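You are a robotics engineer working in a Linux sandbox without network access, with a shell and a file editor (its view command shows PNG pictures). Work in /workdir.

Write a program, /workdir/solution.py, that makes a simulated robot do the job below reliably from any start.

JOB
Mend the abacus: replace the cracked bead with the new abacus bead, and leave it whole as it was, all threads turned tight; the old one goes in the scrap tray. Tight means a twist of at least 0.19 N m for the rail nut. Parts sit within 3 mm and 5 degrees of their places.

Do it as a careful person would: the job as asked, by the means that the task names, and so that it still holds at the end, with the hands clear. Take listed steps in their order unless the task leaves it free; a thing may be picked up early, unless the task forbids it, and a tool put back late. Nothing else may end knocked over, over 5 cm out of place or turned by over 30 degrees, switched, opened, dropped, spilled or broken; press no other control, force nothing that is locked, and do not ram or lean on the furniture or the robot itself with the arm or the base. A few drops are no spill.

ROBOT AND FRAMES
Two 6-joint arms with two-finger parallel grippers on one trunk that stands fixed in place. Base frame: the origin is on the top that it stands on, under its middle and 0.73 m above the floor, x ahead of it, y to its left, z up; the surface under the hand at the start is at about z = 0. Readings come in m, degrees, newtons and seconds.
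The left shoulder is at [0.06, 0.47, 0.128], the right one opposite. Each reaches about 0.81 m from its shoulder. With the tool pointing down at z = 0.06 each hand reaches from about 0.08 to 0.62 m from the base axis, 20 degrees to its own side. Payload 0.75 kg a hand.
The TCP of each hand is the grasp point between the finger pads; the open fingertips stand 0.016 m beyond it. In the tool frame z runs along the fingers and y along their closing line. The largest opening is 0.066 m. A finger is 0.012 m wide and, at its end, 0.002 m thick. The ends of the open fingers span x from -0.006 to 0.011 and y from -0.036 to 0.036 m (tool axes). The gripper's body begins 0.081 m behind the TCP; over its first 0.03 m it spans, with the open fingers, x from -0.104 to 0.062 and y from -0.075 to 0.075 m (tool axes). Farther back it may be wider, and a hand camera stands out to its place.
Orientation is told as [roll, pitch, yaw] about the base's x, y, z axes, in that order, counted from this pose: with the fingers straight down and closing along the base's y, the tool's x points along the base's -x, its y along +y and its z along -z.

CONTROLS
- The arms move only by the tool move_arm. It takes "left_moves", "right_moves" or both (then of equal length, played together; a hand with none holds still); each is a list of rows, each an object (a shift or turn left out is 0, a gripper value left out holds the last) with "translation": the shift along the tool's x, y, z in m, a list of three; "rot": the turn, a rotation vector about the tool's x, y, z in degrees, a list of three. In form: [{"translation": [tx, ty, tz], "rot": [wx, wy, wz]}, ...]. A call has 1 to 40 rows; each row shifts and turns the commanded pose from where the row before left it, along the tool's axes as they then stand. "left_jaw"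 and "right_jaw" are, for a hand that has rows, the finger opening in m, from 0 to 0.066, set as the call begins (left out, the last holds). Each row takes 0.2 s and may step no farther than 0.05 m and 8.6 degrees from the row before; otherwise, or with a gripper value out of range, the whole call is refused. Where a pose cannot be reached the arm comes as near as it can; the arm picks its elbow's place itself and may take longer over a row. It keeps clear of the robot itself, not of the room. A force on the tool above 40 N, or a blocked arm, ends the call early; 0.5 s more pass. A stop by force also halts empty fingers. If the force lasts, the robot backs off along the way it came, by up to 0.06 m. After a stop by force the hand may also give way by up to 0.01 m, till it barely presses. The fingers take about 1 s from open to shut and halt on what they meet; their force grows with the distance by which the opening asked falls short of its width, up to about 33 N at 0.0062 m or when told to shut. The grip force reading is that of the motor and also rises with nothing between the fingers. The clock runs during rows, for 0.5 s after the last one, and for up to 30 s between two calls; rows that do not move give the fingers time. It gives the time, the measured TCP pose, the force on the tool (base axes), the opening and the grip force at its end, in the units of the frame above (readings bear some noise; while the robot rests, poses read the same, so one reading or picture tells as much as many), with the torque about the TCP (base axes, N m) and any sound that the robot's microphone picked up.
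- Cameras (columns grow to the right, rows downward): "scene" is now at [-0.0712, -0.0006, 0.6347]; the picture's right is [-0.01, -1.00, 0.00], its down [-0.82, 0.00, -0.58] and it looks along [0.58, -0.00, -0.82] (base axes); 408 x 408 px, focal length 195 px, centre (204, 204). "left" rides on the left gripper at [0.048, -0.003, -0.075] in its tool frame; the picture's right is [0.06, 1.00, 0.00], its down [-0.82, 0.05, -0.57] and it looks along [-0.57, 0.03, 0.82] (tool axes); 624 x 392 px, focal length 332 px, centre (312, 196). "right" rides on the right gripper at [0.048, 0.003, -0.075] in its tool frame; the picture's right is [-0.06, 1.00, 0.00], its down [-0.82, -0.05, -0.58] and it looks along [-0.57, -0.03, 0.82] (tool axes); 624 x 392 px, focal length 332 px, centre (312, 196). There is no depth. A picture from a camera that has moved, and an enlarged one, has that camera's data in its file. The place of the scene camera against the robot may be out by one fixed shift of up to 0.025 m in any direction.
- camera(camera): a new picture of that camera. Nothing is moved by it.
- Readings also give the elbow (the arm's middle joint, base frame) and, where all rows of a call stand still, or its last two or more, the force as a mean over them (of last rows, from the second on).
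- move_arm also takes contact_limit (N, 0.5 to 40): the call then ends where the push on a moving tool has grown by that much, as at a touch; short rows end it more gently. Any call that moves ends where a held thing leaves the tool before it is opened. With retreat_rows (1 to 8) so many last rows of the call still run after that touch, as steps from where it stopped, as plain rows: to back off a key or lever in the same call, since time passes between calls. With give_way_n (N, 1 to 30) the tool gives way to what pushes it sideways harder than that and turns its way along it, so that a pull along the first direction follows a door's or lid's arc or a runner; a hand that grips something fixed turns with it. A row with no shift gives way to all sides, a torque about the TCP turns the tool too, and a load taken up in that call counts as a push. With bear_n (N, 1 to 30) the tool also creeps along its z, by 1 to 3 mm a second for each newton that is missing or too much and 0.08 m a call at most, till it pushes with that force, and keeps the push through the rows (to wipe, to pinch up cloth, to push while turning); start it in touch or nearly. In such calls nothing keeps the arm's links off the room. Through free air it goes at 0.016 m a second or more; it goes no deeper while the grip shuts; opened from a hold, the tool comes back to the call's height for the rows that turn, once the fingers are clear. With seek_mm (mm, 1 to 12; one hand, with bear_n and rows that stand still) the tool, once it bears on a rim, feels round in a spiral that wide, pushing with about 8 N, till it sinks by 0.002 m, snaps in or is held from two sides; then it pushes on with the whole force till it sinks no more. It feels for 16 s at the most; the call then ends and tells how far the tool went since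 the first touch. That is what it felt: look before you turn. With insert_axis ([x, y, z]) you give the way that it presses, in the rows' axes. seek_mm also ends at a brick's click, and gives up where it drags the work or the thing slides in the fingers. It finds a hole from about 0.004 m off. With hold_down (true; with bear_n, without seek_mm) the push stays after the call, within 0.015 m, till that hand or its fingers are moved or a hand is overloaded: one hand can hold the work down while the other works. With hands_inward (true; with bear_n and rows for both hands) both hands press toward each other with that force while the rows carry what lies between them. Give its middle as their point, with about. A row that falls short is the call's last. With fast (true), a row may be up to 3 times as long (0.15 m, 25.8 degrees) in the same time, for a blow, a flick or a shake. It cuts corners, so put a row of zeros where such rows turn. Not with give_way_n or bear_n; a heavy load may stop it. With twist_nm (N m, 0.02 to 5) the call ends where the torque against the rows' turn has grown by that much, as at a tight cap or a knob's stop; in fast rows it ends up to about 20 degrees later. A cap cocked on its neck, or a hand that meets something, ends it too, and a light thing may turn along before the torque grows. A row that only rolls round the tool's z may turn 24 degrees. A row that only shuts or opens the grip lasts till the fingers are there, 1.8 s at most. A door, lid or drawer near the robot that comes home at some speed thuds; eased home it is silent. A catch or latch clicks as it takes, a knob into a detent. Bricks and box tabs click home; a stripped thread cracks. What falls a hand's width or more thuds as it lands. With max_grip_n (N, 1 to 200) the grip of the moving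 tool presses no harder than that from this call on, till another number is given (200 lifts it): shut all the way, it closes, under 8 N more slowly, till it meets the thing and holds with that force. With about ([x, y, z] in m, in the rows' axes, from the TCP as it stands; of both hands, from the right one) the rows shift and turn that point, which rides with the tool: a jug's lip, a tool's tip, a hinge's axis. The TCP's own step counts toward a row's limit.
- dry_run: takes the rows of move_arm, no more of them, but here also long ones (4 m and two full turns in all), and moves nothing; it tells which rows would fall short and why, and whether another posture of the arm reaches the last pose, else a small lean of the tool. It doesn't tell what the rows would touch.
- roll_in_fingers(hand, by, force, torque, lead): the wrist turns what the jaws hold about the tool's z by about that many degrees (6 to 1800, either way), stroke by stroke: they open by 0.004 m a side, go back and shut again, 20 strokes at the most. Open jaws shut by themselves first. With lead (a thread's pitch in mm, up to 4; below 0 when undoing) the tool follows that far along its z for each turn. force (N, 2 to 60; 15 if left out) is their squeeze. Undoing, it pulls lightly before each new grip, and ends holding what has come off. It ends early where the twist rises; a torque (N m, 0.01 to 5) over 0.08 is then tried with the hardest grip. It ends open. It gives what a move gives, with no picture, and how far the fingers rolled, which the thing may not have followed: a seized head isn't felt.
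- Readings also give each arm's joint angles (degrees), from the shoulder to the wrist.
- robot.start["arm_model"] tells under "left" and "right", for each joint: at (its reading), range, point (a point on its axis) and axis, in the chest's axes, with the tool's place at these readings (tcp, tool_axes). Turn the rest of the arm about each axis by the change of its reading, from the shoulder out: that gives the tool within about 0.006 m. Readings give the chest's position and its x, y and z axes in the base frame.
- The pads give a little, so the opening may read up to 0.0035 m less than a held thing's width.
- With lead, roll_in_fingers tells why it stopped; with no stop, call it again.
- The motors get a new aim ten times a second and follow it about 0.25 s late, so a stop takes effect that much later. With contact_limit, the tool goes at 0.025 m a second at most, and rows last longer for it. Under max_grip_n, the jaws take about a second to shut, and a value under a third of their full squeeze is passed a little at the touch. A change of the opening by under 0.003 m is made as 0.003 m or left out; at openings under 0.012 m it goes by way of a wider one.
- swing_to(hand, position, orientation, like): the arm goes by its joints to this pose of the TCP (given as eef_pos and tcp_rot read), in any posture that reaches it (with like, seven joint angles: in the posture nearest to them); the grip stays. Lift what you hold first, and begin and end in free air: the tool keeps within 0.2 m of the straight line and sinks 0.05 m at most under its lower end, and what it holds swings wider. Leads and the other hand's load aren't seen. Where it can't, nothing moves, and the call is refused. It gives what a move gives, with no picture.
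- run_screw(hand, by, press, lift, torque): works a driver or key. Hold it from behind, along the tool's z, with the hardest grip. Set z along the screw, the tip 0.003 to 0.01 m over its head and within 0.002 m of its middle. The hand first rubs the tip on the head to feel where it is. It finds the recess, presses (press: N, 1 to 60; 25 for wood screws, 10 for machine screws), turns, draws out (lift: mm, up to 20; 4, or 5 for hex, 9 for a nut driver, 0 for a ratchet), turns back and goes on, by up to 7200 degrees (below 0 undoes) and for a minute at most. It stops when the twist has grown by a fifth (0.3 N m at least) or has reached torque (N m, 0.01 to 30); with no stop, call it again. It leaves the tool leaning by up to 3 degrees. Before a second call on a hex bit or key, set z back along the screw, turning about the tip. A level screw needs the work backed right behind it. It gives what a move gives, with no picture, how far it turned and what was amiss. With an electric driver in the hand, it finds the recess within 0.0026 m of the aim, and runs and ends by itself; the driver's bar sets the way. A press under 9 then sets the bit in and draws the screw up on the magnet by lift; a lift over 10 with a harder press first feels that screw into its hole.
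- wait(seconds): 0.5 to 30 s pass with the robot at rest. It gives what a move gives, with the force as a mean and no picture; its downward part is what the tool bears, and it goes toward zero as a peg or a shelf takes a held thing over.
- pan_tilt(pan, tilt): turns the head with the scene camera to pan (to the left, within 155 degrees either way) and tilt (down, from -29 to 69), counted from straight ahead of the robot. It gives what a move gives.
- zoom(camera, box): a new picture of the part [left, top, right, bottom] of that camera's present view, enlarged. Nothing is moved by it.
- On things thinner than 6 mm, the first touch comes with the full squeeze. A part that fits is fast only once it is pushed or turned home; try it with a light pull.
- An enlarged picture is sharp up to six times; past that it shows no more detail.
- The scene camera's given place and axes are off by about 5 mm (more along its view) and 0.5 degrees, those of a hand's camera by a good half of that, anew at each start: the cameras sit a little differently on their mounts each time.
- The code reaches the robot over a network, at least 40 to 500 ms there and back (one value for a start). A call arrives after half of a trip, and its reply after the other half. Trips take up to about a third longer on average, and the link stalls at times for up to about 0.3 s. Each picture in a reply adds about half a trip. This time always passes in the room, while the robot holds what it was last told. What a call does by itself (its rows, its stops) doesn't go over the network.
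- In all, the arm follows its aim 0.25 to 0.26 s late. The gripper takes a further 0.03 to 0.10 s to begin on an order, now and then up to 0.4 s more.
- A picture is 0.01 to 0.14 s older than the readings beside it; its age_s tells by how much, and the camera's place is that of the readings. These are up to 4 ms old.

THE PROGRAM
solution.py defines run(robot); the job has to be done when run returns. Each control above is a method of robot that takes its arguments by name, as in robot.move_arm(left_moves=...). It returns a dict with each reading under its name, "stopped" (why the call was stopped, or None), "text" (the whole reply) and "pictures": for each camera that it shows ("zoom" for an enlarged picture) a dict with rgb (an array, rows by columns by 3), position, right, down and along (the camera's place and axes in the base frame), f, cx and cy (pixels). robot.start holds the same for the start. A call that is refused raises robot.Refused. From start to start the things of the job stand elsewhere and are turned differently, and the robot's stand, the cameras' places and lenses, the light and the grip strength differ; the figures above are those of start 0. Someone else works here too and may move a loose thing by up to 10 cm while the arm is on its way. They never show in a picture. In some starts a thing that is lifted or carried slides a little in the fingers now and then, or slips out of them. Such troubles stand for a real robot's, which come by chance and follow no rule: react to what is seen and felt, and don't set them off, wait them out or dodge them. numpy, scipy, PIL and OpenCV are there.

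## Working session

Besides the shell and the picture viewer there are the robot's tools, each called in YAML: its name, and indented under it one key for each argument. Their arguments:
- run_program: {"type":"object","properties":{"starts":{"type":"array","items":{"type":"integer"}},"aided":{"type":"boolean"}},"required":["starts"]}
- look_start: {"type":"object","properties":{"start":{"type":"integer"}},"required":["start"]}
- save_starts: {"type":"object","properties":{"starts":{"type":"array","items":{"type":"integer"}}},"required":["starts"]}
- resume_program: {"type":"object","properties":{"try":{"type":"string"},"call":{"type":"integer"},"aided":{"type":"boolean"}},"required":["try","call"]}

Start 0 reads:
time_s: 0.0
left_eef_pos: [0.3056, 0.1777, 0.2591]
left_tcp_rot: [0.9, 0.8, -0.2]
left_force: [0.2, 0.3, 0.4]
left_moment: [-0.02, -0.03, -0.01]
left_width: 0.0661
left_gripper_force: 0.1
left_joint angles: [49.9, 5.6, 0.0, 77.2, 0.1, 98.5, 49.7]
left_elbow: [0.1169, 0.4019, 0.421]
right_eef_pos: [0.2842, -0.0417, 0.2575]
right_tcp_rot: [-1.2, 0.7, 0.6]
right_force: [-0.1, -0.6, -0.6]
right_moment: [-0.01, -0.02, 0.0]
right_width: 0.0661
right_gripper_force: 0.1
right_joint angles: [62.4, 31.3, 0.0, 38.4, 0.1, 111.6, 61.7]
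right_elbow: [0.1563, -0.287, 0.3529]
chest position: [0.0002, 0.0001, 0.1279]
chest axes: [[1.0, 0.0004, 0.0], [-0.0004, 1.0, 0.0], [0.0, 0.0, 1.0]]
head pan, tilt: [-0.4, 54.7]
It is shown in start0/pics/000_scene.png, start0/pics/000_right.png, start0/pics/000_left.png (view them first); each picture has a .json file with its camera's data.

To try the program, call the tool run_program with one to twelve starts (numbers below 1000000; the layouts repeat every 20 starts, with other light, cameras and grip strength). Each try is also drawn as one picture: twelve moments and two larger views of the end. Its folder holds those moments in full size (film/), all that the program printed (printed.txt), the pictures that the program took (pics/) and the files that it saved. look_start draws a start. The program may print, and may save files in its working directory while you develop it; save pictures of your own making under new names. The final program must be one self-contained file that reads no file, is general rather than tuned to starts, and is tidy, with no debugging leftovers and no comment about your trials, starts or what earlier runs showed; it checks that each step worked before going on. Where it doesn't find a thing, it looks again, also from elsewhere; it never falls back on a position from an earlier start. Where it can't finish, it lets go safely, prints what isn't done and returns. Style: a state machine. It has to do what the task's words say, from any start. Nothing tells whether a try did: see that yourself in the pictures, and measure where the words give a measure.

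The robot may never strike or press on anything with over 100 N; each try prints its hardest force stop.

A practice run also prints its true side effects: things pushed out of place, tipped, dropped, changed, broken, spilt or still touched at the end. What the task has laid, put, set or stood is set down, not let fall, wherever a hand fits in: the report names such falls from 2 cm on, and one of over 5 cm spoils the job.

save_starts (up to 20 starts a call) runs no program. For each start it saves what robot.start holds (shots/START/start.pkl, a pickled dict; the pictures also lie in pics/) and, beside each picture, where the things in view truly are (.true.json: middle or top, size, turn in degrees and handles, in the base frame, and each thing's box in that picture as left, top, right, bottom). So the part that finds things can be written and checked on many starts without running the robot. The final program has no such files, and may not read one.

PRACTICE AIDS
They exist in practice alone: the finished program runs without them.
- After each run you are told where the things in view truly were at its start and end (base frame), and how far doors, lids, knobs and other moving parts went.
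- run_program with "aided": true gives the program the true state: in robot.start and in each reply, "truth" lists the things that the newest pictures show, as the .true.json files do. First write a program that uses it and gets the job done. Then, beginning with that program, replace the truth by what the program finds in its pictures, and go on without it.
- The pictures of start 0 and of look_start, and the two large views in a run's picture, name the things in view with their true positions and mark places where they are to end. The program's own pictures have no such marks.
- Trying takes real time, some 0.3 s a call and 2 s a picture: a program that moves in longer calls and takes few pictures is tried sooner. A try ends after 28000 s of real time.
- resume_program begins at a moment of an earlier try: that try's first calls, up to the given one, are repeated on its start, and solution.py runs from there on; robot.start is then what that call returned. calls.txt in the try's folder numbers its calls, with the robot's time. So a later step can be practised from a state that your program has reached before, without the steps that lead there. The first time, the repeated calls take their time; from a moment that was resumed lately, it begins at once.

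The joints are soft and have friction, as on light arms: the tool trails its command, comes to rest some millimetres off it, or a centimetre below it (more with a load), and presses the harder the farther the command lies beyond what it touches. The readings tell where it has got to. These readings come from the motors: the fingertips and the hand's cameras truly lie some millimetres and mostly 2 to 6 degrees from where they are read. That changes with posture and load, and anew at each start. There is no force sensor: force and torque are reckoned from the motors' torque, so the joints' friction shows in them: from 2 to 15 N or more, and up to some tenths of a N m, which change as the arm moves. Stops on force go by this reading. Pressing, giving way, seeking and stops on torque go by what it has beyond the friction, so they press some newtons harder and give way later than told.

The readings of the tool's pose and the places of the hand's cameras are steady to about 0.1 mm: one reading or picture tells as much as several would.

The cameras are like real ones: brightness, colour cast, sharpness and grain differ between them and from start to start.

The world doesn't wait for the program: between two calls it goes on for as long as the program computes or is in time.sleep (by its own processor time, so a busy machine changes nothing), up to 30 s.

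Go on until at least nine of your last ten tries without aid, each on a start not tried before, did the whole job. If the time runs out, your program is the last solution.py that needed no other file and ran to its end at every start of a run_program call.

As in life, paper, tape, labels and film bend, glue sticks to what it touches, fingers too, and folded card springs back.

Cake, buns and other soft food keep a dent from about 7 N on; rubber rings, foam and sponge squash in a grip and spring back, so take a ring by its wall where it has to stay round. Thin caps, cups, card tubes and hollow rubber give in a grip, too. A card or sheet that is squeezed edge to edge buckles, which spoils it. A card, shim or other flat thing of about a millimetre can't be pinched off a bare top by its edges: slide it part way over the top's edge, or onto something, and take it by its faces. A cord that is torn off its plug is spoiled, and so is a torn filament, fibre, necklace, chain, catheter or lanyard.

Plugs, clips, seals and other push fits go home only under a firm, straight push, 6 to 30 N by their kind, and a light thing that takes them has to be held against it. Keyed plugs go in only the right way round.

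```bash
cd /workdir; ls -laR . | head -50; cat start0/pics/*.json; nproc; python3 -V
```

```text
.:
total 16
drwxr-xr-x  4 agent agent 4096 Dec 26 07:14 .
drwxr-xr-x 22 root  root  4096 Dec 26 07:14 ..
drwxr-xr-x  2 agent agent 4096 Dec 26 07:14 pics
drwxr-xr-x  3 agent agent 4096 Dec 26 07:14 start0

./pics:
total 8
drwxr-xr-x 2 agent agent 4096 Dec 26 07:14 .
drwxr-xr-x 4 agent agent 4096 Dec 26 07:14 ..

./start0:
total 12
drwxr-xr-x 3 agent agent 4096 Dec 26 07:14 .
drwxr-xr-x 4 agent agent 4096 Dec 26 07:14 ..
drwxr-xr-x 2 agent agent 4096 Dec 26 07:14 pics

./start0/pics:
total 888
drwxr-xr-x 2 agent agent   4096 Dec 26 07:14 .
drwxr-xr-x 3 agent agent   4096 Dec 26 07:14 ..
-rw-r--r-- 1 agent agent    196 Jan  1  1970 000_left.json
-rw-r--r-- 1 agent agent 388364 Jan  1  1970 000_left.png
-rw-r--r-- 1 agent agent    199 Jan  1  1970 000_right.json
-rw-r--r-- 1 agent agent 294873 Jan  1  1970 000_right.png
-rw-r--r-- 1 agent agent    198 Jan  1  1970 000_scene.json
-rw-r--r-- 1 agent agent 204345 Jan  1  1970 000_scene.png
{"position": [0.2593, 0.174, 0.3361], "right": [-0.0569, 0.9983, 0.0163], "down": [0.8251, 0.0379, 0.5637], "along": [0.562, 0.0455, -0.8258], "f": 332.5, "cx": 312.0, "cy": 196.0, "age_s": 0.025}{"position": [0.2374, -0.0381, 0.334], "right": [0.049, 0.9986, -0.0214], "down": [0.8238, -0.0283, 0.5662], "along": [0.5647, -0.0453, -0.8241], "f": 332.5, "cx": 312.0, "cy": 196.0, "age_s": 0.047}{"position": [-0.0712, -0.0006, 0.6347], "right": [-0.0058, -1.0, 0.0], "down": [-0.8163, 0.0048, -0.5776], "along": [0.5776, -0.0034, -0.8163], "f": 194.8, "cx": 204.0, "cy": 204.0, "age_s": 0.022}2
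Python 3.13.15
```

View /workdir/start0/pics/000_scene.png

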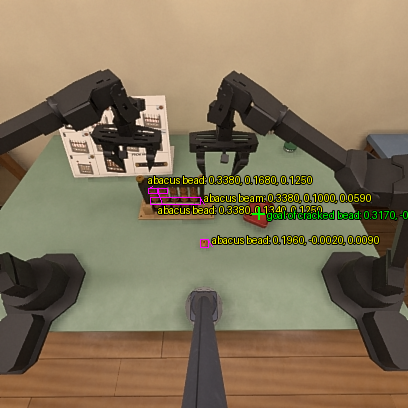

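View /workdir/start0/pics/000_right.png

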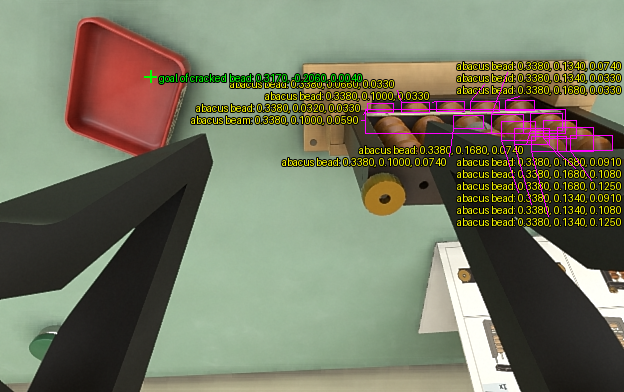

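View /workdir/start0/pics/000_left.png

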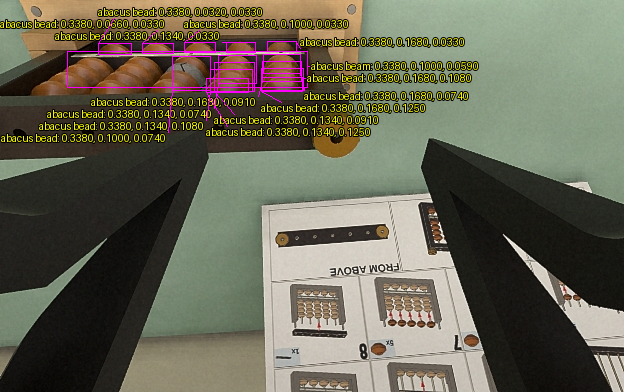

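save_starts:
  starts: [0,1,2,3,4,5,6,7,8,9,10,11,12,13,14,15,16,17,18,19]

```text
shots/0: start.pkl, pics/000_scene.true.json, pics/000_right.true.json, pics/000_left.true.json
shots/1: start.pkl, pics/000_scene.true.json, pics/000_right.true.json, pics/000_left.true.json
shots/2: start.pkl, pics/000_scene.true.json, pics/000_right.true.json, pics/000_left.true.json
shots/3: start.pkl, pics/000_scene.true.json, pics/000_right.true.json, pics/000_left.true.json
shots/4: start.pkl, pics/000_scene.true.json, pics/000_right.true.json, pics/000_left.true.json
shots/5: start.pkl, pics/000_scene.true.json, pics/000_right.true.json, pics/000_left.true.json
shots/6: start.pkl, pics/000_scene.true.json, pics/000_right.true.json, pics/000_left.true.json
shots/7: start.pkl, pics/000_scene.true.json, pics/000_right.true.json, pics/000_left.true.json
shots/8: start.pkl, pics/000_scene.true.json, pics/000_right.true.json, pics/000_left.true.json
shots/9: start.pkl, pics/000_scene.true.json, pics/000_right.true.json, pics/000_left.true.json
shots/10: start.pkl, pics/000_scene.true.json, pics/000_right.true.json, pics/000_left.true.json
shots/11: start.pkl, pics/000_scene.true.json, pics/000_right.true.json, pics/000_left.true.json
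shots/12: start.pkl, pics/000_scene.true.json, pics/000_right.true.json, pics/000_left.true.json
shots/13: start.pkl, pics/000_scene.true.json, pics/000_right.true.json, pics/000_left.true.json
shots/14: start.pkl, pics/000_scene.true.json, pics/000_right.true.json, pics/000_left.true.json
shots/15: start.pkl, pics/000_scene.true.json, pics/000_right.true.json, pics/000_left.true.json
shots/16: start.pkl, pics/000_scene.true.json, pics/000_right.true.json, pics/000_left.true.json
shots/17: start.pkl, pics/000_scene.true.json, pics/000_right.true.json, pics/000_left.true.json
shots/18: start.pkl, pics/000_scene.true.json, pics/000_right.true.json, pics/000_left.true.json
shots/19: start.pkl, pics/000_scene.true.json, pics/000_right.true.json, pics/000_left.true.json
```

```bash
cd /workdir; ls -la shots/0 shots/0/pics; for f in shots/0/pics/*.true.json; do echo $f; python3 -c "
import json,sys
d=json.load(open('$f'))
print(type(d))
if isinstance(d,dict):
    for k,v in d.items():
        if isinstance(v,list):
            print(k)
            for x in v: print('  ',x)
        else: print(k,v)
else:
    for x in d: print(x)
"; done; python3 -c "
import pickle
d=pickle.load(open('shots/0/start.pkl','rb'))
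for k,v in d.items():
    if k=='pictures':
        for c,p in v.items(): print(c,{a:(b.shape if hasattr(b,'shape') and b.ndim>1 else b) for a,b in p.items()})
    else: print(repr(k),v)
"
```

```text
shots/0:
total 1940
drwxr-xr-x  3 agent agent    4096 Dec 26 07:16 .
drwxr-xr-x 22 agent agent    4096 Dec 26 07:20 ..
drwxr-xr-x  2 agent agent    4096 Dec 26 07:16 pics
-rw-r--r--  1 agent agent 1971713 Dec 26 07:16 start.pkl

shots/0/pics:
total 896
drwxr-xr-x 2 agent agent   4096 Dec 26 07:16 .
drwxr-xr-x 3 agent agent   4096 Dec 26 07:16 ..
-rw-r--r-- 1 agent agent    196 Jan  1  1970 000_left.json
-rw-r--r-- 1 agent agent 386611 Jan  1  1970 000_left.png
-rw-r--r-- 1 agent agent   2727 Jan  1  1970 000_left.true.json
-rw-r--r-- 1 agent agent    199 Jan  1  1970 000_right.json
-rw-r--r-- 1 agent agent 286269 Jan  1  1970 000_right.png
-rw-r--r-- 1 agent agent   2759 Jan  1  1970 000_right.true.json
-rw-r--r-- 1 agent agent    198 Jan  1  1970 000_scene.json
-rw-r--r-- 1 agent agent 207820 Jan  1  1970 000_scene.png
-rw-r--r-- 1 agent agent   2440 Jan  1  1970 000_scene.true.json
shots/0/pics/000_left.true.json
<class 'dict'>
time_s 0.0
things
   {'name': 'abacus bead', 'centre': [0.338, 0.168, 0.033], 'size': [0.029, 0.029, 0.017], 'yaw': -90.0, 'tilt': 0, 'foot_top_z': [0.024, 0.041], 'box': [267, 41, 296, 51]}
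   {'name': 'abacus bead', 'centre': [0.338, 0.134, 0.033], 'size': [0.029, 0.029, 0.017], 'yaw': -90.0, 'tilt': 0, 'foot_top_z': [0.024, 0.041], 'box': [226, 42, 255, 52]}
   {'name': 'abacus bead', 'centre': [0.338, 0.1, 0.033], 'size': [0.029, 0.029, 0.017], 'yaw': -90.0, 'tilt': 0, 'foot_top_z': [0.024, 0.041], 'box': [184, 42, 215, 52]}
   {'name': 'abacus bead', 'centre': [0.338, 0.066, 0.033], 'size': [0.029, 0.029, 0.017], 'yaw': -90.0, 'tilt': 0, 'foot_top_z': [0.024, 0.041], 'box': [142, 43, 173, 53]}
   {'name': 'abacus bead', 'centre': [0.338, 0.032, 0.033], 'size': [0.029, 0.029, 0.017], 'yaw': -90.0, 'tilt': 0, 'foot_top_z': [0.024, 0.041], 'box': [98, 43, 131, 54]}
   {'name': 'abacus beam', 'centre': [0.338, 0.1, 0.059], 'size': [0.175, 0.024, 0.012], 'yaw': -90.0, 'tilt': 0, 'foot_top_z': [0.053, 0.065], 'box': [67, 51, 307, 87]}
   {'name': 'abacus bead', 'centre': [0.338, 0.168, 0.074], 'size': [0.029, 0.029, 0.017], 'yaw': -90.0, 'tilt': 0, 'foot_top_z': [0.065, 0.082], 'box': [263, 54, 300, 73]}
   {'name': 'abacus bead', 'centre': [0.338, 0.168, 0.091], 'size': [0.029, 0.029, 0.017], 'yaw': -90.0, 'tilt': 0, 'foot_top_z': [0.082, 0.099], 'box': [262, 61, 301, 81]}
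   {'name': 'abacus bead', 'centre': [0.338, 0.168, 0.108], 'size': [0.029, 0.029, 0.017], 'yaw': -90.0, 'tilt': 0, 'foot_top_z': [0.099, 0.116], 'box': [261, 68, 303, 90]}
   {'name': 'abacus bead', 'centre': [0.338, 0.168, 0.125], 'size': [0.029, 0.029, 0.017], 'yaw': -90.0, 'tilt': 0, 'foot_top_z': [0.116, 0.133], 'box': [261, 77, 302, 91]}
   {'name': 'abacus bead', 'centre': [0.338, 0.134, 0.074], 'size': [0.029, 0.029, 0.017], 'yaw': -90.0, 'tilt': 0, 'foot_top_z': [0.065, 0.082], 'box': [218, 55, 256, 83]}
   {'name': 'abacus bead', 'centre': [0.338, 0.134, 0.091], 'size': [0.029, 0.029, 0.017], 'yaw': -90.0, 'tilt': 0, 'foot_top_z': [0.082, 0.099], 'box': [214, 62, 254, 91]}
   {'name': 'abacus bead', 'centre': [0.338, 0.134, 0.108], 'size': [0.029, 0.029, 0.017], 'yaw': -90.0, 'tilt': 0, 'foot_top_z': [0.099, 0.116], 'box': [210, 69, 252, 91]}
   {'name': 'abacus bead', 'centre': [0.338, 0.134, 0.125], 'size': [0.029, 0.029, 0.017], 'yaw': -90.0, 'tilt': 0, 'foot_top_z': [0.116, 0.133], 'box': [206, 78, 248, 92]}
   {'name': 'abacus bead', 'centre': [0.338, 0.1, 0.074], 'size': [0.029, 0.029, 0.017], 'yaw': -90.0, 'tilt': 0, 'foot_top_z': [0.065, 0.082], 'box': [172, 56, 210, 90]}
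   {'name': 'abacus bead', 'centre': [0.196, -0.002, 0.009], 'size': [0.029, 0.029, 0.017], 'yaw': 164.0, 'tilt': 0, 'foot_top_z': [0.0, 0.017]}
shots/0/pics/000_right.true.json
<class 'dict'>
time_s 0.0
things
   {'name': 'abacus bead', 'centre': [0.338, 0.168, 0.033], 'size': [0.029, 0.029, 0.017], 'yaw': -90.0, 'tilt': 0, 'foot_top_z': [0.024, 0.041], 'box': [505, 100, 534, 110]}
   {'name': 'abacus bead', 'centre': [0.338, 0.134, 0.033], 'size': [0.029, 0.029, 0.017], 'yaw': -90.0, 'tilt': 0, 'foot_top_z': [0.024, 0.041], 'box': [470, 101, 499, 111]}
   {'name': 'abacus bead', 'centre': [0.338, 0.1, 0.033], 'size': [0.029, 0.029, 0.017], 'yaw': -90.0, 'tilt': 0, 'foot_top_z': [0.024, 0.041], 'box': [436, 101, 464, 111]}
   {'name': 'abacus bead', 'centre': [0.338, 0.066, 0.033], 'size': [0.029, 0.029, 0.017], 'yaw': -90.0, 'tilt': 0, 'foot_top_z': [0.024, 0.041], 'box': [401, 102, 429, 112]}
   {'name': 'abacus bead', 'centre': [0.338, 0.032, 0.033], 'size': [0.029, 0.029, 0.017], 'yaw': -90.0, 'tilt': 0, 'foot_top_z': [0.024, 0.041], 'box': [367, 103, 393, 112]}
   {'name': 'abacus beam', 'centre': [0.338, 0.1, 0.059], 'size': [0.175, 0.024, 0.012], 'yaw': -90.0, 'tilt': 0, 'foot_top_z': [0.053, 0.065], 'box': [365, 109, 565, 133]}
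   {'name': 'abacus bead', 'centre': [0.338, 0.168, 0.074], 'size': [0.029, 0.029, 0.017], 'yaw': -90.0, 'tilt': 0, 'foot_top_z': [0.065, 0.082], 'box': [530, 113, 562, 130]}
   {'name': 'abacus bead', 'centre': [0.338, 0.168, 0.091], 'size': [0.029, 0.029, 0.017], 'yaw': -90.0, 'tilt': 0, 'foot_top_z': [0.082, 0.099], 'box': [543, 120, 576, 138]}
   {'name': 'abacus bead', 'centre': [0.338, 0.168, 0.108], 'size': [0.029, 0.029, 0.017], 'yaw': -90.0, 'tilt': 0, 'foot_top_z': [0.099, 0.116], 'box': [557, 127, 593, 151]}
   {'name': 'abacus bead', 'centre': [0.338, 0.168, 0.125], 'size': [0.029, 0.029, 0.017], 'yaw': -90.0, 'tilt': 0, 'foot_top_z': [0.116, 0.133], 'box': [570, 135, 612, 150]}
   {'name': 'abacus bead', 'centre': [0.338, 0.134, 0.074], 'size': [0.029, 0.029, 0.017], 'yaw': -90.0, 'tilt': 0, 'foot_top_z': [0.065, 0.082], 'box': [491, 114, 523, 133]}
   {'name': 'abacus bead', 'centre': [0.338, 0.134, 0.091], 'size': [0.029, 0.029, 0.017], 'yaw': -90.0, 'tilt': 0, 'foot_top_z': [0.082, 0.099], 'box': [501, 121, 535, 140]}
   {'name': 'abacus bead', 'centre': [0.338, 0.134, 0.108], 'size': [0.029, 0.029, 0.017], 'yaw': -90.0, 'tilt': 0, 'foot_top_z': [0.099, 0.116], 'box': [514, 128, 549, 144]}
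   {'name': 'abacus bead', 'centre': [0.338, 0.134, 0.125], 'size': [0.029, 0.029, 0.017], 'yaw': -90.0, 'tilt': 0, 'foot_top_z': [0.116, 0.133], 'box': [531, 136, 566, 151]}
   {'name': 'abacus bead', 'centre': [0.338, 0.1, 0.074], 'size': [0.029, 0.029, 0.017], 'yaw': -90.0, 'tilt': 0, 'foot_top_z': [0.065, 0.082], 'box': [453, 115, 483, 128]}
   {'name': 'abacus bead', 'centre': [0.196, -0.002, 0.009], 'size': [0.029, 0.029, 0.017], 'yaw': 164.0, 'tilt': 0, 'foot_top_z': [0.0, 0.017]}
shots/0/pics/000_scene.true.json
<class 'dict'>
time_s 0.0
things
   {'name': 'abacus bead', 'centre': [0.338, 0.168, 0.033], 'size': [0.029, 0.029, 0.017], 'yaw': -90.0, 'tilt': 0, 'foot_top_z': [0.024, 0.041]}
   {'name': 'abacus bead', 'centre': [0.338, 0.134, 0.033], 'size': [0.029, 0.029, 0.017], 'yaw': -90.0, 'tilt': 0, 'foot_top_z': [0.024, 0.041]}
   {'name': 'abacus bead', 'centre': [0.338, 0.1, 0.033], 'size': [0.029, 0.029, 0.017], 'yaw': -90.0, 'tilt': 0, 'foot_top_z': [0.024, 0.041]}
   {'name': 'abacus bead', 'centre': [0.338, 0.066, 0.033], 'size': [0.029, 0.029, 0.017], 'yaw': -90.0, 'tilt': 0, 'foot_top_z': [0.024, 0.041]}
   {'name': 'abacus bead', 'centre': [0.338, 0.032, 0.033], 'size': [0.029, 0.029, 0.017], 'yaw': -90.0, 'tilt': 0, 'foot_top_z': [0.024, 0.041]}
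   {'name': 'abacus beam', 'centre': [0.338, 0.1, 0.059], 'size': [0.175, 0.024, 0.012], 'yaw': -90.0, 'tilt': 0, 'foot_top_z': [0.053, 0.065], 'box': [150, 197, 200, 204]}
   {'name': 'abacus bead', 'centre': [0.338, 0.168, 0.074], 'size': [0.029, 0.029, 0.017], 'yaw': -90.0, 'tilt': 0, 'foot_top_z': [0.065, 0.082]}
   {'name': 'abacus bead', 'centre': [0.338, 0.168, 0.091], 'size': [0.029, 0.029, 0.017], 'yaw': -90.0, 'tilt': 0, 'foot_top_z': [0.082, 0.099]}
   {'name': 'abacus bead', 'centre': [0.338, 0.168, 0.108], 'size': [0.029, 0.029, 0.017], 'yaw': -90.0, 'tilt': 0, 'foot_top_z': [0.099, 0.116]}
   {'name': 'abacus bead', 'centre': [0.338, 0.168, 0.125], 'size': [0.029, 0.029, 0.017], 'yaw': -90.0, 'tilt': 0, 'foot_top_z': [0.116, 0.133], 'box': [148, 188, 157, 193]}
   {'name': 'abacus bead', 'centre': [0.338, 0.134, 0.074], 'size': [0.029, 0.029, 0.017], 'yaw': -90.0, 'tilt': 0, 'foot_top_z': [0.065, 0.082]}
   {'name': 'abacus bead', 'centre': [0.338, 0.134, 0.091], 'size': [0.029, 0.029, 0.017], 'yaw': -90.0, 'tilt': 0, 'foot_top_z': [0.082, 0.099]}
   {'name': 'abacus bead', 'centre': [0.338, 0.134, 0.108], 'size': [0.029, 0.029, 0.017], 'yaw': -90.0, 'tilt': 0, 'foot_top_z': [0.099, 0.116]}
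   {'name': 'abacus bead', 'centre': [0.338, 0.134, 0.125], 'size': [0.029, 0.029, 0.017], 'yaw': -90.0, 'tilt': 0, 'foot_top_z': [0.116, 0.133], 'box': [158, 188, 167, 193]}
   {'name': 'abacus bead', 'centre': [0.338, 0.1, 0.074], 'size': [0.029, 0.029, 0.017], 'yaw': -90.0, 'tilt': 0, 'foot_top_z': [0.065, 0.082]}
   {'name': 'abacus bead', 'centre': [0.196, -0.002, 0.009], 'size': [0.029, 0.029, 0.017], 'yaw': 164.0, 'tilt': 0, 'foot_top_z': [0.0, 0.017], 'box': [200, 239, 208, 247]}
'stopped' None
'text' time_s: 0.0
left_eef_pos: [0.3056, 0.1777, 0.2591]
left_tcp_rot: [0.9, 0.8, -0.2]
left_force: [0.2, 0.3, 0.4]
left_moment: [-0.02, -0.03, -0.01]
left_width: 0.0661
left_gripper_force: 0.1
left_joint angles: [49.9, 5.6, 0.0, 77.2, 0.1, 98.5, 49.7]
left_elbow: [0.1169, 0.4019, 0.421]
right_eef_pos: [0.2842, -0.0417, 0.2575]
right_tcp_rot: [-1.2, 0.7, 0.6]
right_force: [-0.1, -0.6, -0.6]
right_moment: [-0.01, -0.02, 0.0]
right_width: 0.0661
right_gripper_force: 0.1
right_joint angles: [62.4, 31.3, 0.0, 38.4, 0.1, 111.6, 61.7]
right_elbow: [0.1563, -0.287, 0.3529]
chest position: [0.0002, 0.0001, 0.1279]
chest axes: [[1.0, 0.0004, 0.0], [-0.0004, 1.0, 0.0], [0.0, 0.0, 1.0]]
head pan, tilt: [-0.4, 54.7]
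'time_s' 0.0
'left_eef_pos' [0.3056, 0.1777, 0.2591]
'left_tcp_rot' [0.9, 0.8, -0.2]
'left_force' [0.2, 0.3, 0.4]
'left_moment' [-0.02, -0.03, -0.01]
'left_width' 0.0661
'left_gripper_force' 0.1
'left_joint angles' [49.9, 5.6, 0.0, 77.2, 0.1, 98.5, 49.7]
'left_elbow' [0.1169, 0.4019, 0.421]
'right_eef_pos' [0.2842, -0.0417, 0.2575]
'right_tcp_rot' [-1.2, 0.7, 0.6]
'right_force' [-0.1, -0.6, -0.6]
'right_moment' [-0.01, -0.02, 0.0]
'right_width' 0.0661
'right_gripper_force' 0.1
'right_joint angles' [62.4, 31.3, 0.0, 38.4, 0.1, 111.6, 61.7]
'right_elbow' [0.1563, -0.287, 0.3529]
'chest position' [0.0002, 0.0001, 0.1279]
'chest axes' [[1.0, 0.0004, 0.0], [-0.0004, 1.0, 0.0], [0.0, 0.0, 1.0]]
'head pan, tilt' [-0.4, 54.7]
scene {'position': array([-7.120e-02, -6.000e-04,  6.347e-01]), 'right': array([-0.0058, -1.    ,  0.    ]), 'down': array([-0.8163,  0.0048, -0.5776]), 'along': array([ 0.5776, -0.0034, -0.8163]), 'f': 194.8, 'cx': 204.0, 'cy': 204.0, 'age_s': 0.022, 'rgb': (408, 408, 3)}
right {'position': array([ 0.2374, -0.0381,  0.334 ]), 'right': array([ 0.049 ,  0.9986, -0.0214]), 'down': array([ 0.8238, -0.0283,  0.5662]), 'along': array([ 0.5647, -0.0453, -0.8241]), 'f': 332.5, 'cx': 312.0, 'cy': 196.0, 'age_s': 0.047, 'rgb': (392, 624, 3)}
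left {'position': array([0.2593, 0.174 , 0.3361]), 'right': array([-0.0569,  0.9983,  0.0163]), 'down': array([0.8251, 0.0379, 0.5637]), 'along': array([ 0.562 ,  0.0455, -0.8258]), 'f': 332.5, 'cx': 312.0, 'cy': 196.0, 'age_s': 0.025, 'rgb': (392, 624, 3)}
'arm_model' {'left': {'at': [49.93, 5.56, 0.0, 77.15, 0.1, 98.5, 49.71], 'range': [[-175.0, 175.0], [-104.0, 70.0], [0.0, 0.0], [2.0, 178.0], [-175.0, 175.0], [-105.0, 126.0], [-175.0, 175.0]], 'point': [[0.06, 0.47, -0.048], [0.06, 0.47, 0.0], [0.06, 0.47, 0.0], [0.1169, 0.4024, 0.2928], [0.2446, 0.2506, 0.3182], [0.3084, 0.1747, 0.3309], [0.3069, 0.1762, 0.2262]], 'axis': [[0.0, 0.0, -1.0], [0.7653, 0.6437, 0.0], [0.0, 0.0, 0.0], [0.7653, 0.6437, 0.0], [-0.6385, 0.7591, -0.1268], [0.7654, 0.6435, -0.0017], [0.0149, -0.0152, 0.9998]], 'slides': [False, False, False, False, False, False, False], 'tcp': [0.3055, 0.1777, 0.1312], 'tool_axes': [[-0.9999, 0.0032, 0.0142], [0.0034, 0.9999, 0.0151], [-0.0141, 0.0152, -0.9998]]}, 'right': {'at': [62.36, 31.31, 0.0, 38.45, 0.06, 111.65, 61.75], 'range': [[-175.0, 175.0], [-104.0, 70.0], [0.0, 0.0], [2.0, 178.0], [-175.0, 175.0], [-105.0, 126.0], [-175.0, 175.0]], 'point': [[0.06, -0.47, -0.048], [0.06, -0.47, 0.0], [0.06, -0.47, 0.0], [0.1559, -0.2868, 0.2254], [0.243, -0.1206, 0.2946], [0.2865, -0.0375, 0.3292], [0.2853, -0.0397, 0.2245]], 'axis': [[0.0, 0.0, 1.0], [-0.8858, 0.464, 0.0], [0.0, 0.0, 0.0], [-0.8858, 0.464, 0.0], [0.4353, 0.8311, 0.346], [-0.886, 0.4637, 0.001], [-0.0122, -0.0212, -0.9997]], 'slides': [False, False, False, False, False, False, False], 'tcp': [0.2842, -0.0417, 0.1295], 'tool_axes': [[-0.9999, -0.0101, 0.0116], [-0.0103, 0.9997, -0.0211], [-0.0114, -0.0212, -0.9997]]}}
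```

```bash
cd /workdir; mkdir -p tmp; python3 -c "
from PIL import Image
import numpy as np
W=Image.new('RGB',(408*5,408*4))
for s in range(20):
    W.paste(Image.open(f'shots/{s}/pics/000_scene.png'),((s%5)*408,(s//5)*408))
W.save('tmp/scenes.png')
im=Image.open('shots/0/pics/000_scene.png').crop((50,80,310,270)).resize((1300,950),Image.LANCZOS); im.save('tmp/a.png')
im=Image.open('shots/0/pics/000_left.png').resize((1248,784),Image.LANCZOS); im.save('tmp/b.png')
"
```

```text
(no output)
```

View /workdir/tmp/scenes.png

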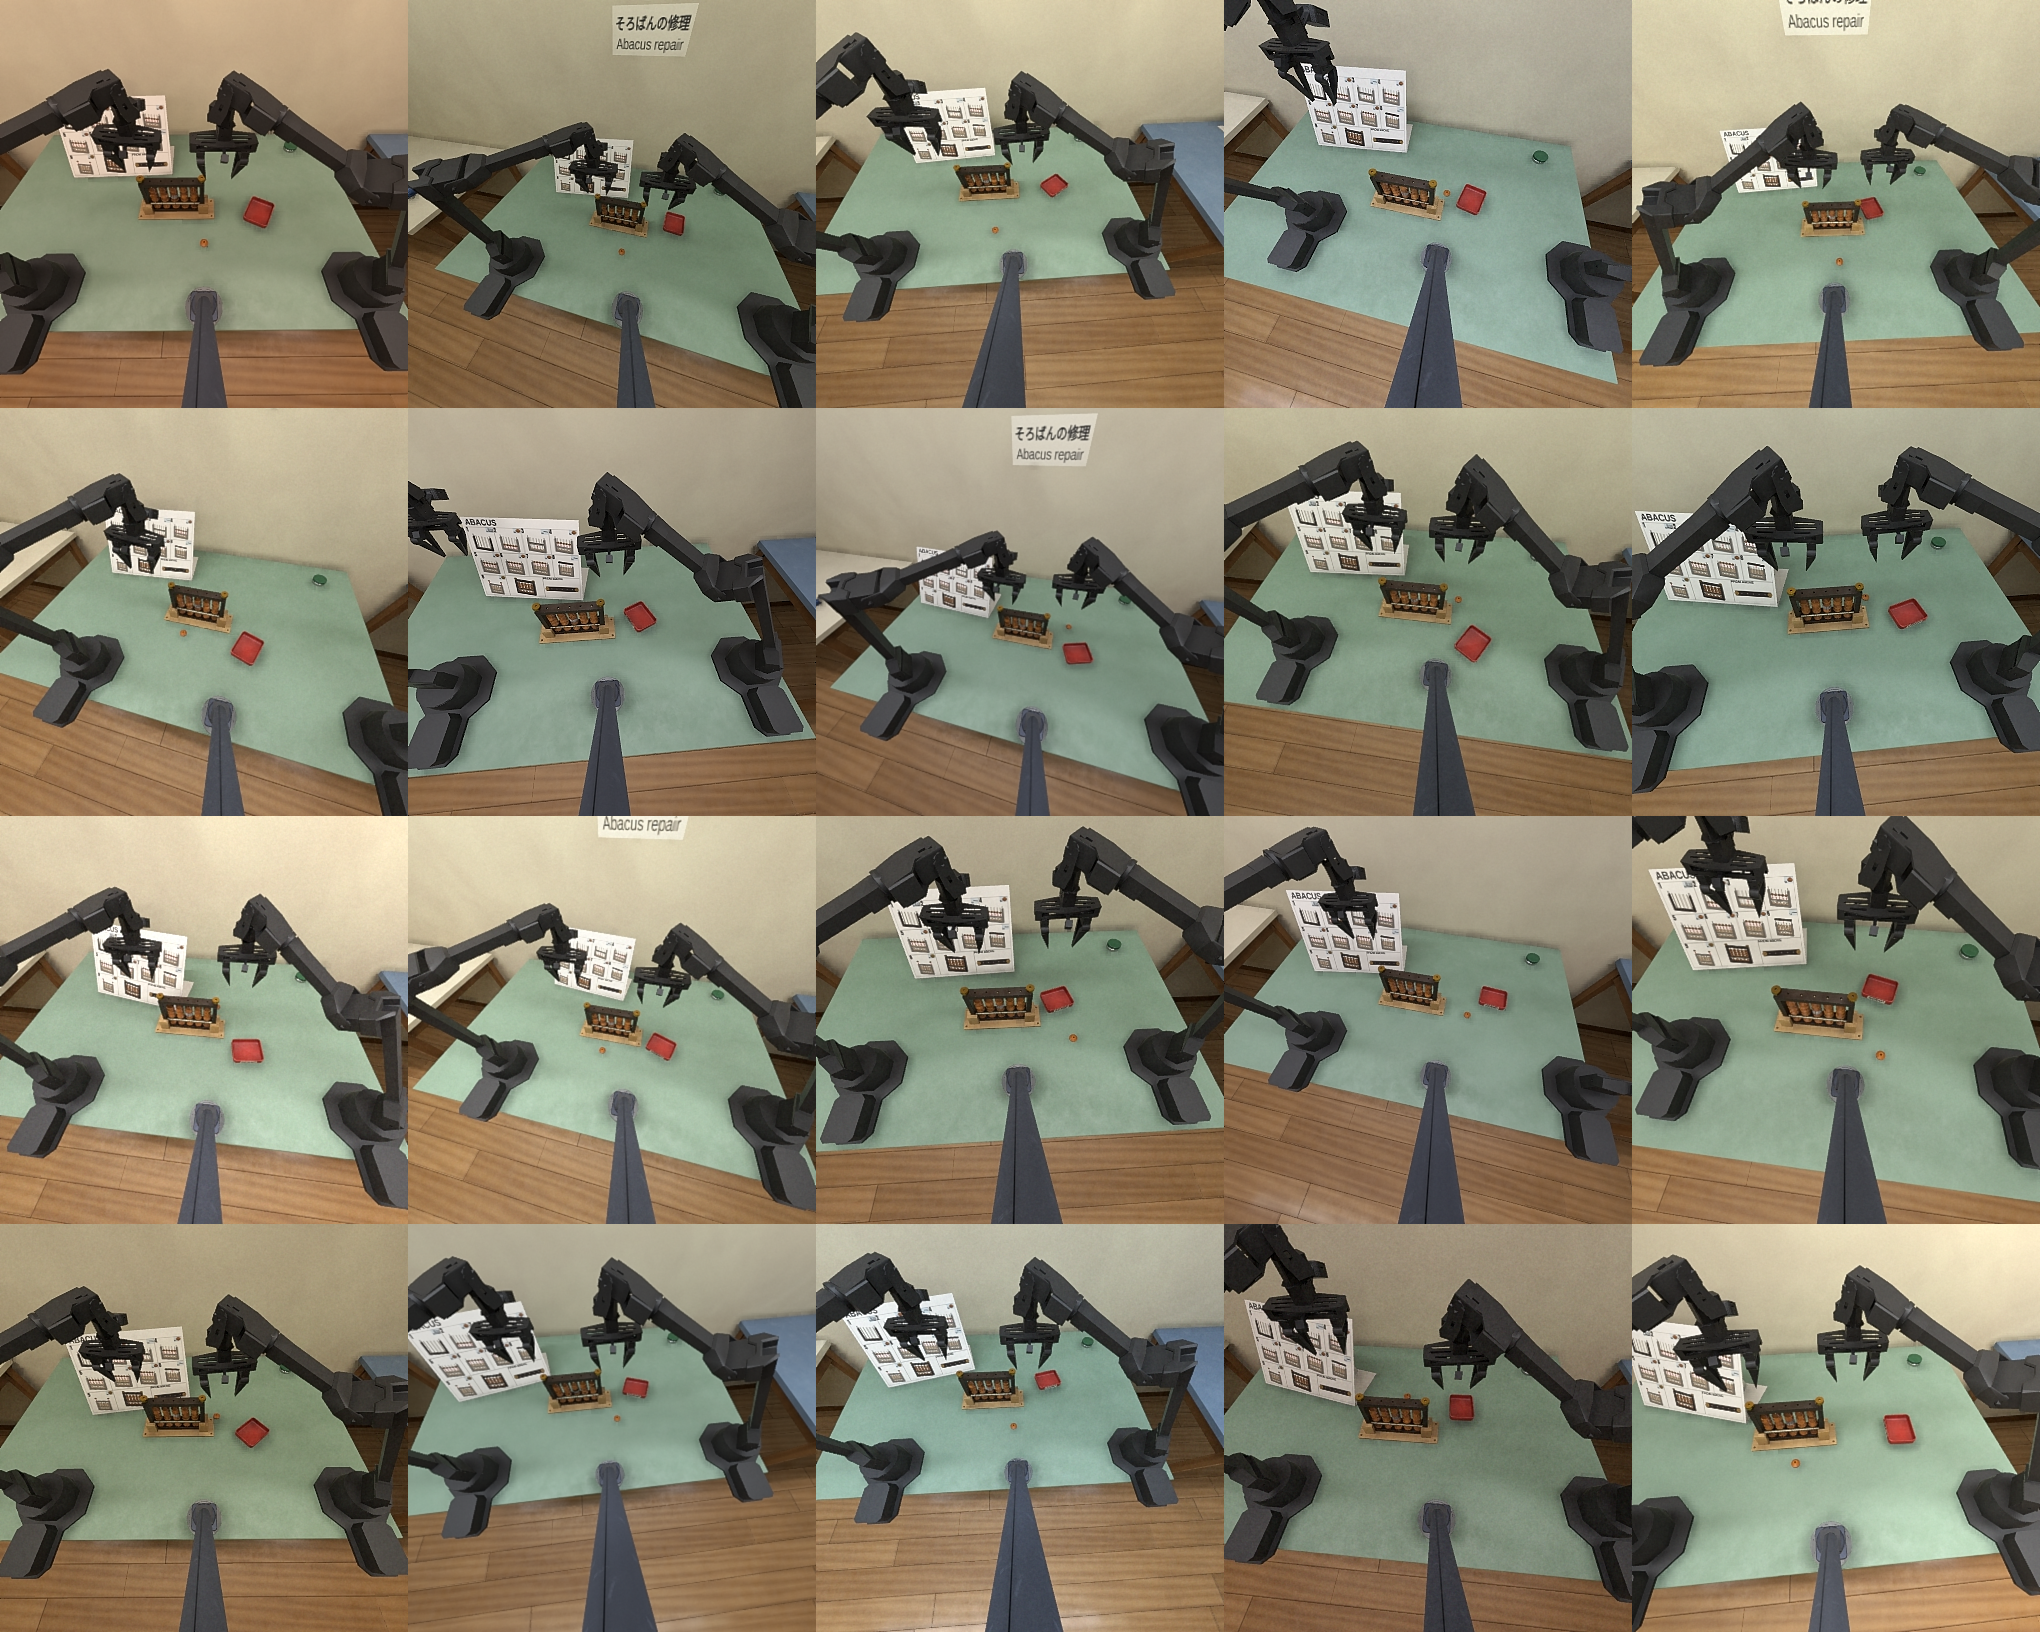

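View /workdir/tmp/b.png

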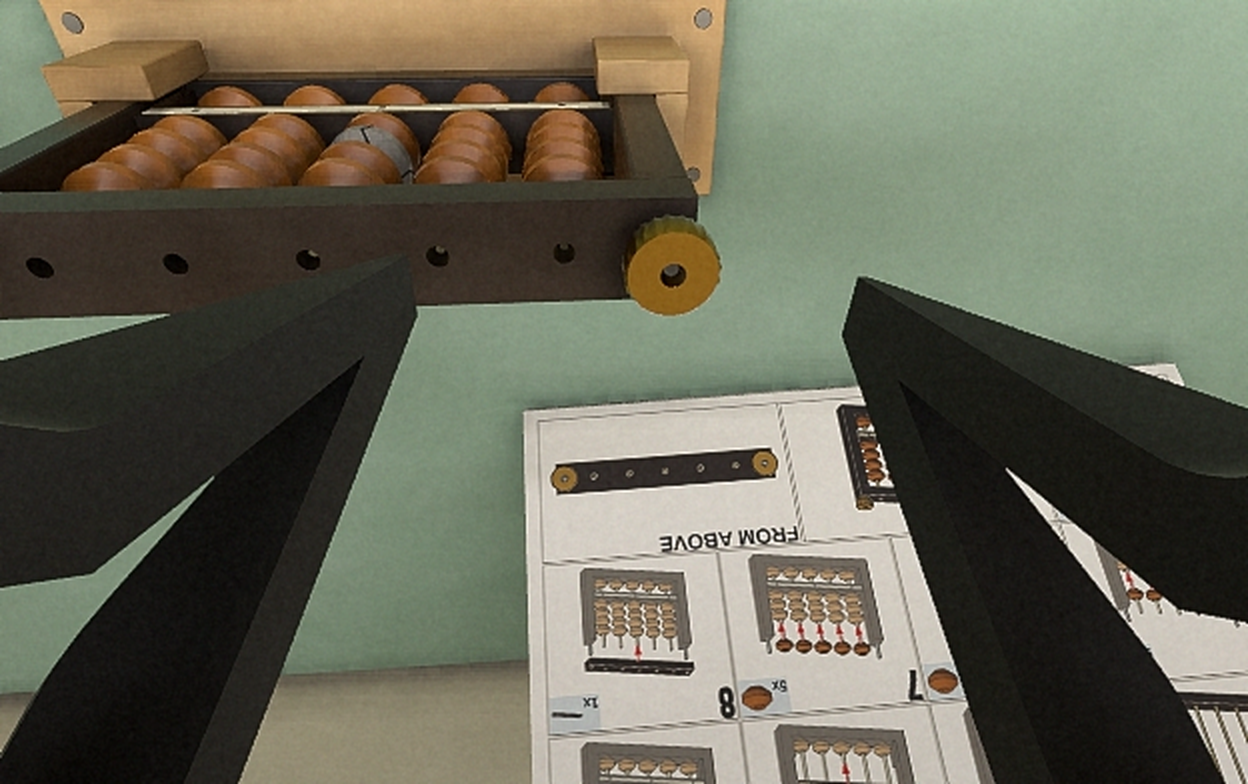

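```bash
cd /workdir; python3 -c "
import json,pickle,glob
import numpy as np
for s in range(20):
    T={}
    for c in ['left','right','scene']:
        d=json.load(open(f'shots/{s}/pics/000_{c}.true.json'))
        for t in d['things']: T[(t['name'],tuple(t['centre']))]=t
    d=pickle.load(open(f'shots/{s}/start.pkl','rb'))
    names={}
    for (n,c),t in T.items(): names.setdefault(n,[]).append(t)
    print(s,{n:len(v) for n,v in names.items()}, 'L',d['left_eef_pos'],d['left_tcp_rot'],'R',d['right_eef_pos'],d['right_tcp_rot'], d['head pan, tilt'], d['chest position'])
    for n,v in names.items():
        for t in v:
            if n!='abacus bead' or t['centre'][2]<0.02: print('    ',n,t['centre'],t['size'],t['yaw'],t['tilt'])
"
```

```text
0 {'abacus bead': 15, 'abacus beam': 1} L [0.3056, 0.1777, 0.2591] [0.9, 0.8, -0.2] R [0.2842, -0.0417, 0.2575] [-1.2, 0.7, 0.6] [-0.4, 54.7] [0.0002, 0.0001, 0.1279]
     abacus bead [0.196, -0.002, 0.009] [0.029, 0.029, 0.017] 164.0 0
     abacus beam [0.338, 0.1, 0.059] [0.175, 0.024, 0.012] -90.0 0
1 {'abacus bead': 15, 'abacus beam': 1} L [0.2994, 0.1884, 0.2597] [1.0, 0.6, -0.2] R [0.2839, -0.0442, 0.2577] [-1.2, 0.7, 0.6] [14.3, 49.1] [-0.0001, -0.0001, 0.128]
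     abacus bead [0.197, 0.057, 0.009] [0.029, 0.029, 0.017] 133.0 0
     abacus beam [0.338, 0.1, 0.059] [0.175, 0.024, 0.012] -90.0 0
2 {'abacus bead': 15, 'abacus beam': 1} L [0.2763, 0.2218, 0.3161] [0.7, 0.7, -0.1] R [0.2841, -0.0456, 0.2579] [-1.1, 0.6, 0.5] [-4.0, 60.3] [-0.0, -0.0002, 0.1281]
     abacus bead [0.141, 0.07, 0.009] [0.029, 0.029, 0.017] -133.0 0
     abacus beam [0.338, 0.1, 0.059] [0.175, 0.024, 0.012] -90.0 0Traceback (most recent call last):
  File "<string>", line 8, in <module>
    for t in d['things']: T[(t['name'],tuple(t['centre']))]=t
                                             ~^^^^^^^^^^
KeyError: 'centre'
```

```bash
cd /workdir; cat > solution.py <<'E'
import numpy as np
def run(robot):
    print(robot.start.get('truth'))
    print([a for a in dir(robot)])
    r=robot.zoom(camera='scene',box=[125,160,225,230])
    print(r['text']); print({k:v for k,v in r['pictures']['zoom'].items() if k!='rgb'}, r['pictures']['zoom']['rgb'].shape)
    r=robot.zoom(camera='left',box=[0,0,380,180])
    print(r['text']); print({k:v for k,v in r['pictures']['zoom'].items() if k!='rgb'}, r['pictures']['zoom']['rgb'].shape)
    r=robot.zoom(camera='left',box=[290,90,390,170])
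    print(r['text']); print({k:v for k,v in r['pictures']['zoom'].items() if k!='rgb'}, r['pictures']['zoom']['rgb'].shape)
    r=robot.move_arm(left_moves=[{'translation':[0,0.03,-0.01]}]*6,right_moves=[{'translation':[0,-0.02,-0.01]}]*6)
    print(r['text']); print(r.keys()); print(r['pictures'].keys())
    r=robot.zoom(camera='scene',box=[55,90,185,190])
    r=robot.zoom(camera='scene',box=[140,160,208,228])
    print(r.get('truth'))
E
```

```text
(no output)
```

run_program:
  starts: [0]
  aided: true

```text
start 0: the program ran to its end; ended at 3 s after 6 calls; force stops 0; side effects: none; picture: runs/002_start0/film.png
truly, at the start (base frame, m): abacus bead middle [0.338, 0.168, 0.033], turned -90.0 degrees; abacus bead middle [0.338, 0.134, 0.033], turned -90.0 degrees; abacus bead middle [0.338, 0.1, 0.033], turned -90.0 degrees; abacus bead middle [0.338, 0.066, 0.033], turned -90.0 degrees; abacus bead middle [0.338, 0.032, 0.033], turned -90.0 degrees; abacus beam middle [0.338, 0.1, 0.059], turned -90.0 degrees; abacus bead middle [0.338, 0.168, 0.074], turned -90.0 degrees; abacus bead middle [0.338, 0.168, 0.091], turned -90.0 degrees; abacus bead middle [0.338, 0.168, 0.108], turned -90.0 degrees; abacus bead middle [0.338, 0.168, 0.125], turned -90.0 degrees; abacus bead middle [0.338, 0.134, 0.074], turned -90.0 degrees; abacus bead middle [0.338, 0.134, 0.091], turned -90.0 degrees; abacus bead middle [0.338, 0.134, 0.108], turned -90.0 degrees; abacus bead middle [0.338, 0.134, 0.125], turned -90.0 degrees; abacus bead middle [0.338, 0.1, 0.074], turned -90.0 degrees; abacus bead middle [0.196, -0.002, 0.009], turned 164.0 degrees
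truly, at the end (base frame, m): abacus bead middle [0.338, 0.168, 0.033], turned -90.0 degrees; abacus bead middle [0.338, 0.134, 0.033], turned -90.0 degrees; abacus bead middle [0.338, 0.1, 0.033], turned -90.0 degrees; abacus bead middle [0.338, 0.066, 0.033], turned -90.0 degrees; abacus bead middle [0.338, 0.032, 0.033], turned -90.0 degrees; abacus beam middle [0.338, 0.1, 0.059], turned -90.0 degrees; abacus bead middle [0.338, 0.168, 0.074], turned -90.0 degrees; abacus bead middle [0.338, 0.168, 0.091], turned -90.0 degrees; abacus bead middle [0.338, 0.168, 0.108], turned -90.0 degrees; abacus bead middle [0.338, 0.168, 0.125], turned -90.0 degrees; abacus bead middle [0.338, 0.134, 0.074], turned -90.0 degrees; abacus bead middle [0.338, 0.134, 0.091], turned -90.0 degrees; abacus bead middle [0.338, 0.134, 0.108], turned -90.0 degrees; abacus bead middle [0.338, 0.134, 0.125], turned -90.0 degrees; abacus bead middle [0.338, 0.1, 0.074], turned -90.0 degrees; abacus bead middle [0.196, -0.002, 0.009], turned 164.0 degrees
'right_elbow', "left joints allow a turn about the tool's z of", "right joints allow a turn about the tool's z of", 'chest position', 'chest axes', 'head pan, tilt', 'truth', 'pictures'])
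dict_keys([])
[{'name': 'abacus bead', 'centre': [0.338, 0.168, 0.033], 'size': [0.029, 0.029, 0.017], 'yaw': -90.0, 'tilt': 0, 'foot_top_z': [0.024, 0.041]}, {'name': 'abacus bead', 'centre': [0.338, 0.134, 0.033], 'size': [0.029, 0.029, 0.017], 'yaw': -90.0, 'tilt': 0, 'foot_top_z': [0.024, 0.041]}, {'name': 'abacus bead', 'centre': [0.338, 0.1, 0.033], 'size': [0.029, 0.029, 0.017], 'yaw': -90.0, 'tilt': 0, 'foot_top_z': [0.024, 0.041]}, {'name': 'abacus bead', 'centre': [0.338, 0.066, 0.033], 'size': [0.029, 0.029, 0.017], 'yaw': -90.0, 'tilt': 0, 'foot_top_z': [0.024, 0.041]}, {'name': 'abacus bead', 'centre': [0.338, 0.032, 0.033], 'size': [0.029, 0.029, 0.017], 'yaw': -90.0, 'tilt': 0, 'foot_top_z': [0.024, 0.041]}, {'name': 'abacus beam', 'centre': [0.338, 0.1, 0.059], 'size': [0.175, 0.024, 0.012], 'yaw': -90.0, 'tilt': 0, 'foot_top_z': [0.053, 0.065]}, {'name': 'abacus bead', 'centre': [0.338, 0.168, 0.074], 'size': [0.029, 0.029, 0.017], 'yaw': -90.0, 'tilt': 0, 'foot_top_z': [0.065, 0.082]}, {'name': 'abacus bead', 'centre': [0.338, 0.168, 0.091], 'size': [0.029, 0.029, 0.017], 'yaw': -90.0, 'tilt': 0, 'foot_top_z': [0.082, 0.099]}, {'name': 'abacus bead', 'centre': [0.338, 0.168, 0.108], 'size': [0.029, 0.029, 0.017], 'yaw': -90.0, 'tilt': 0, 'foot_top_z': [0.099, 0.116]}, {'name': 'abacus bead', 'centre': [0.338, 0.168, 0.125], 'size': [0.029, 0.029, 0.017], 'yaw': -90.0, 'tilt': 0, 'foot_top_z': [0.116, 0.133]}, {'name': 'abacus bead', 'centre': [0.338, 0.134, 0.074], 'size': [0.029, 0.029, 0.017], 'yaw': -90.0, 'tilt': 0, 'foot_top_z': [0.065, 0.082]}, {'name': 'abacus bead', 'centre': [0.338, 0.134, 0.091], 'size': [0.029, 0.029, 0.017], 'yaw': -90.0, 'tilt': 0, 'foot_top_z': [0.082, 0.099]}, {'name': 'abacus bead', 'centre': [0.338, 0.134, 0.108], 'size':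 [0.029, 0.029, 0.017], 'yaw': -90.0, 'tilt': 0, 'foot_top_z': [0.099, 0.116]}, {'name': 'abacus bead', 'centre': [0.338, 0.134, 0.125], 'size': [0.029, 0.029, 0.017], 'yaw': -90.0, 'tilt': 0, 'foot_top_z': [0.116, 0.133]}, {'name': 'abacus bead', 'centre': [0.338, 0.1, 0.074], 'size': [0.029, 0.029, 0.017], 'yaw': -90.0, 'tilt': 0, 'foot_top_z': [0.065, 0.082]}, {'name': 'abacus bead', 'centre': [0.196, -0.002, 0.009], 'size': [0.029, 0.029, 0.017], 'yaw': 164.0, 'tilt': 0, 'foot_top_z': [0.0, 0.017]}]
```

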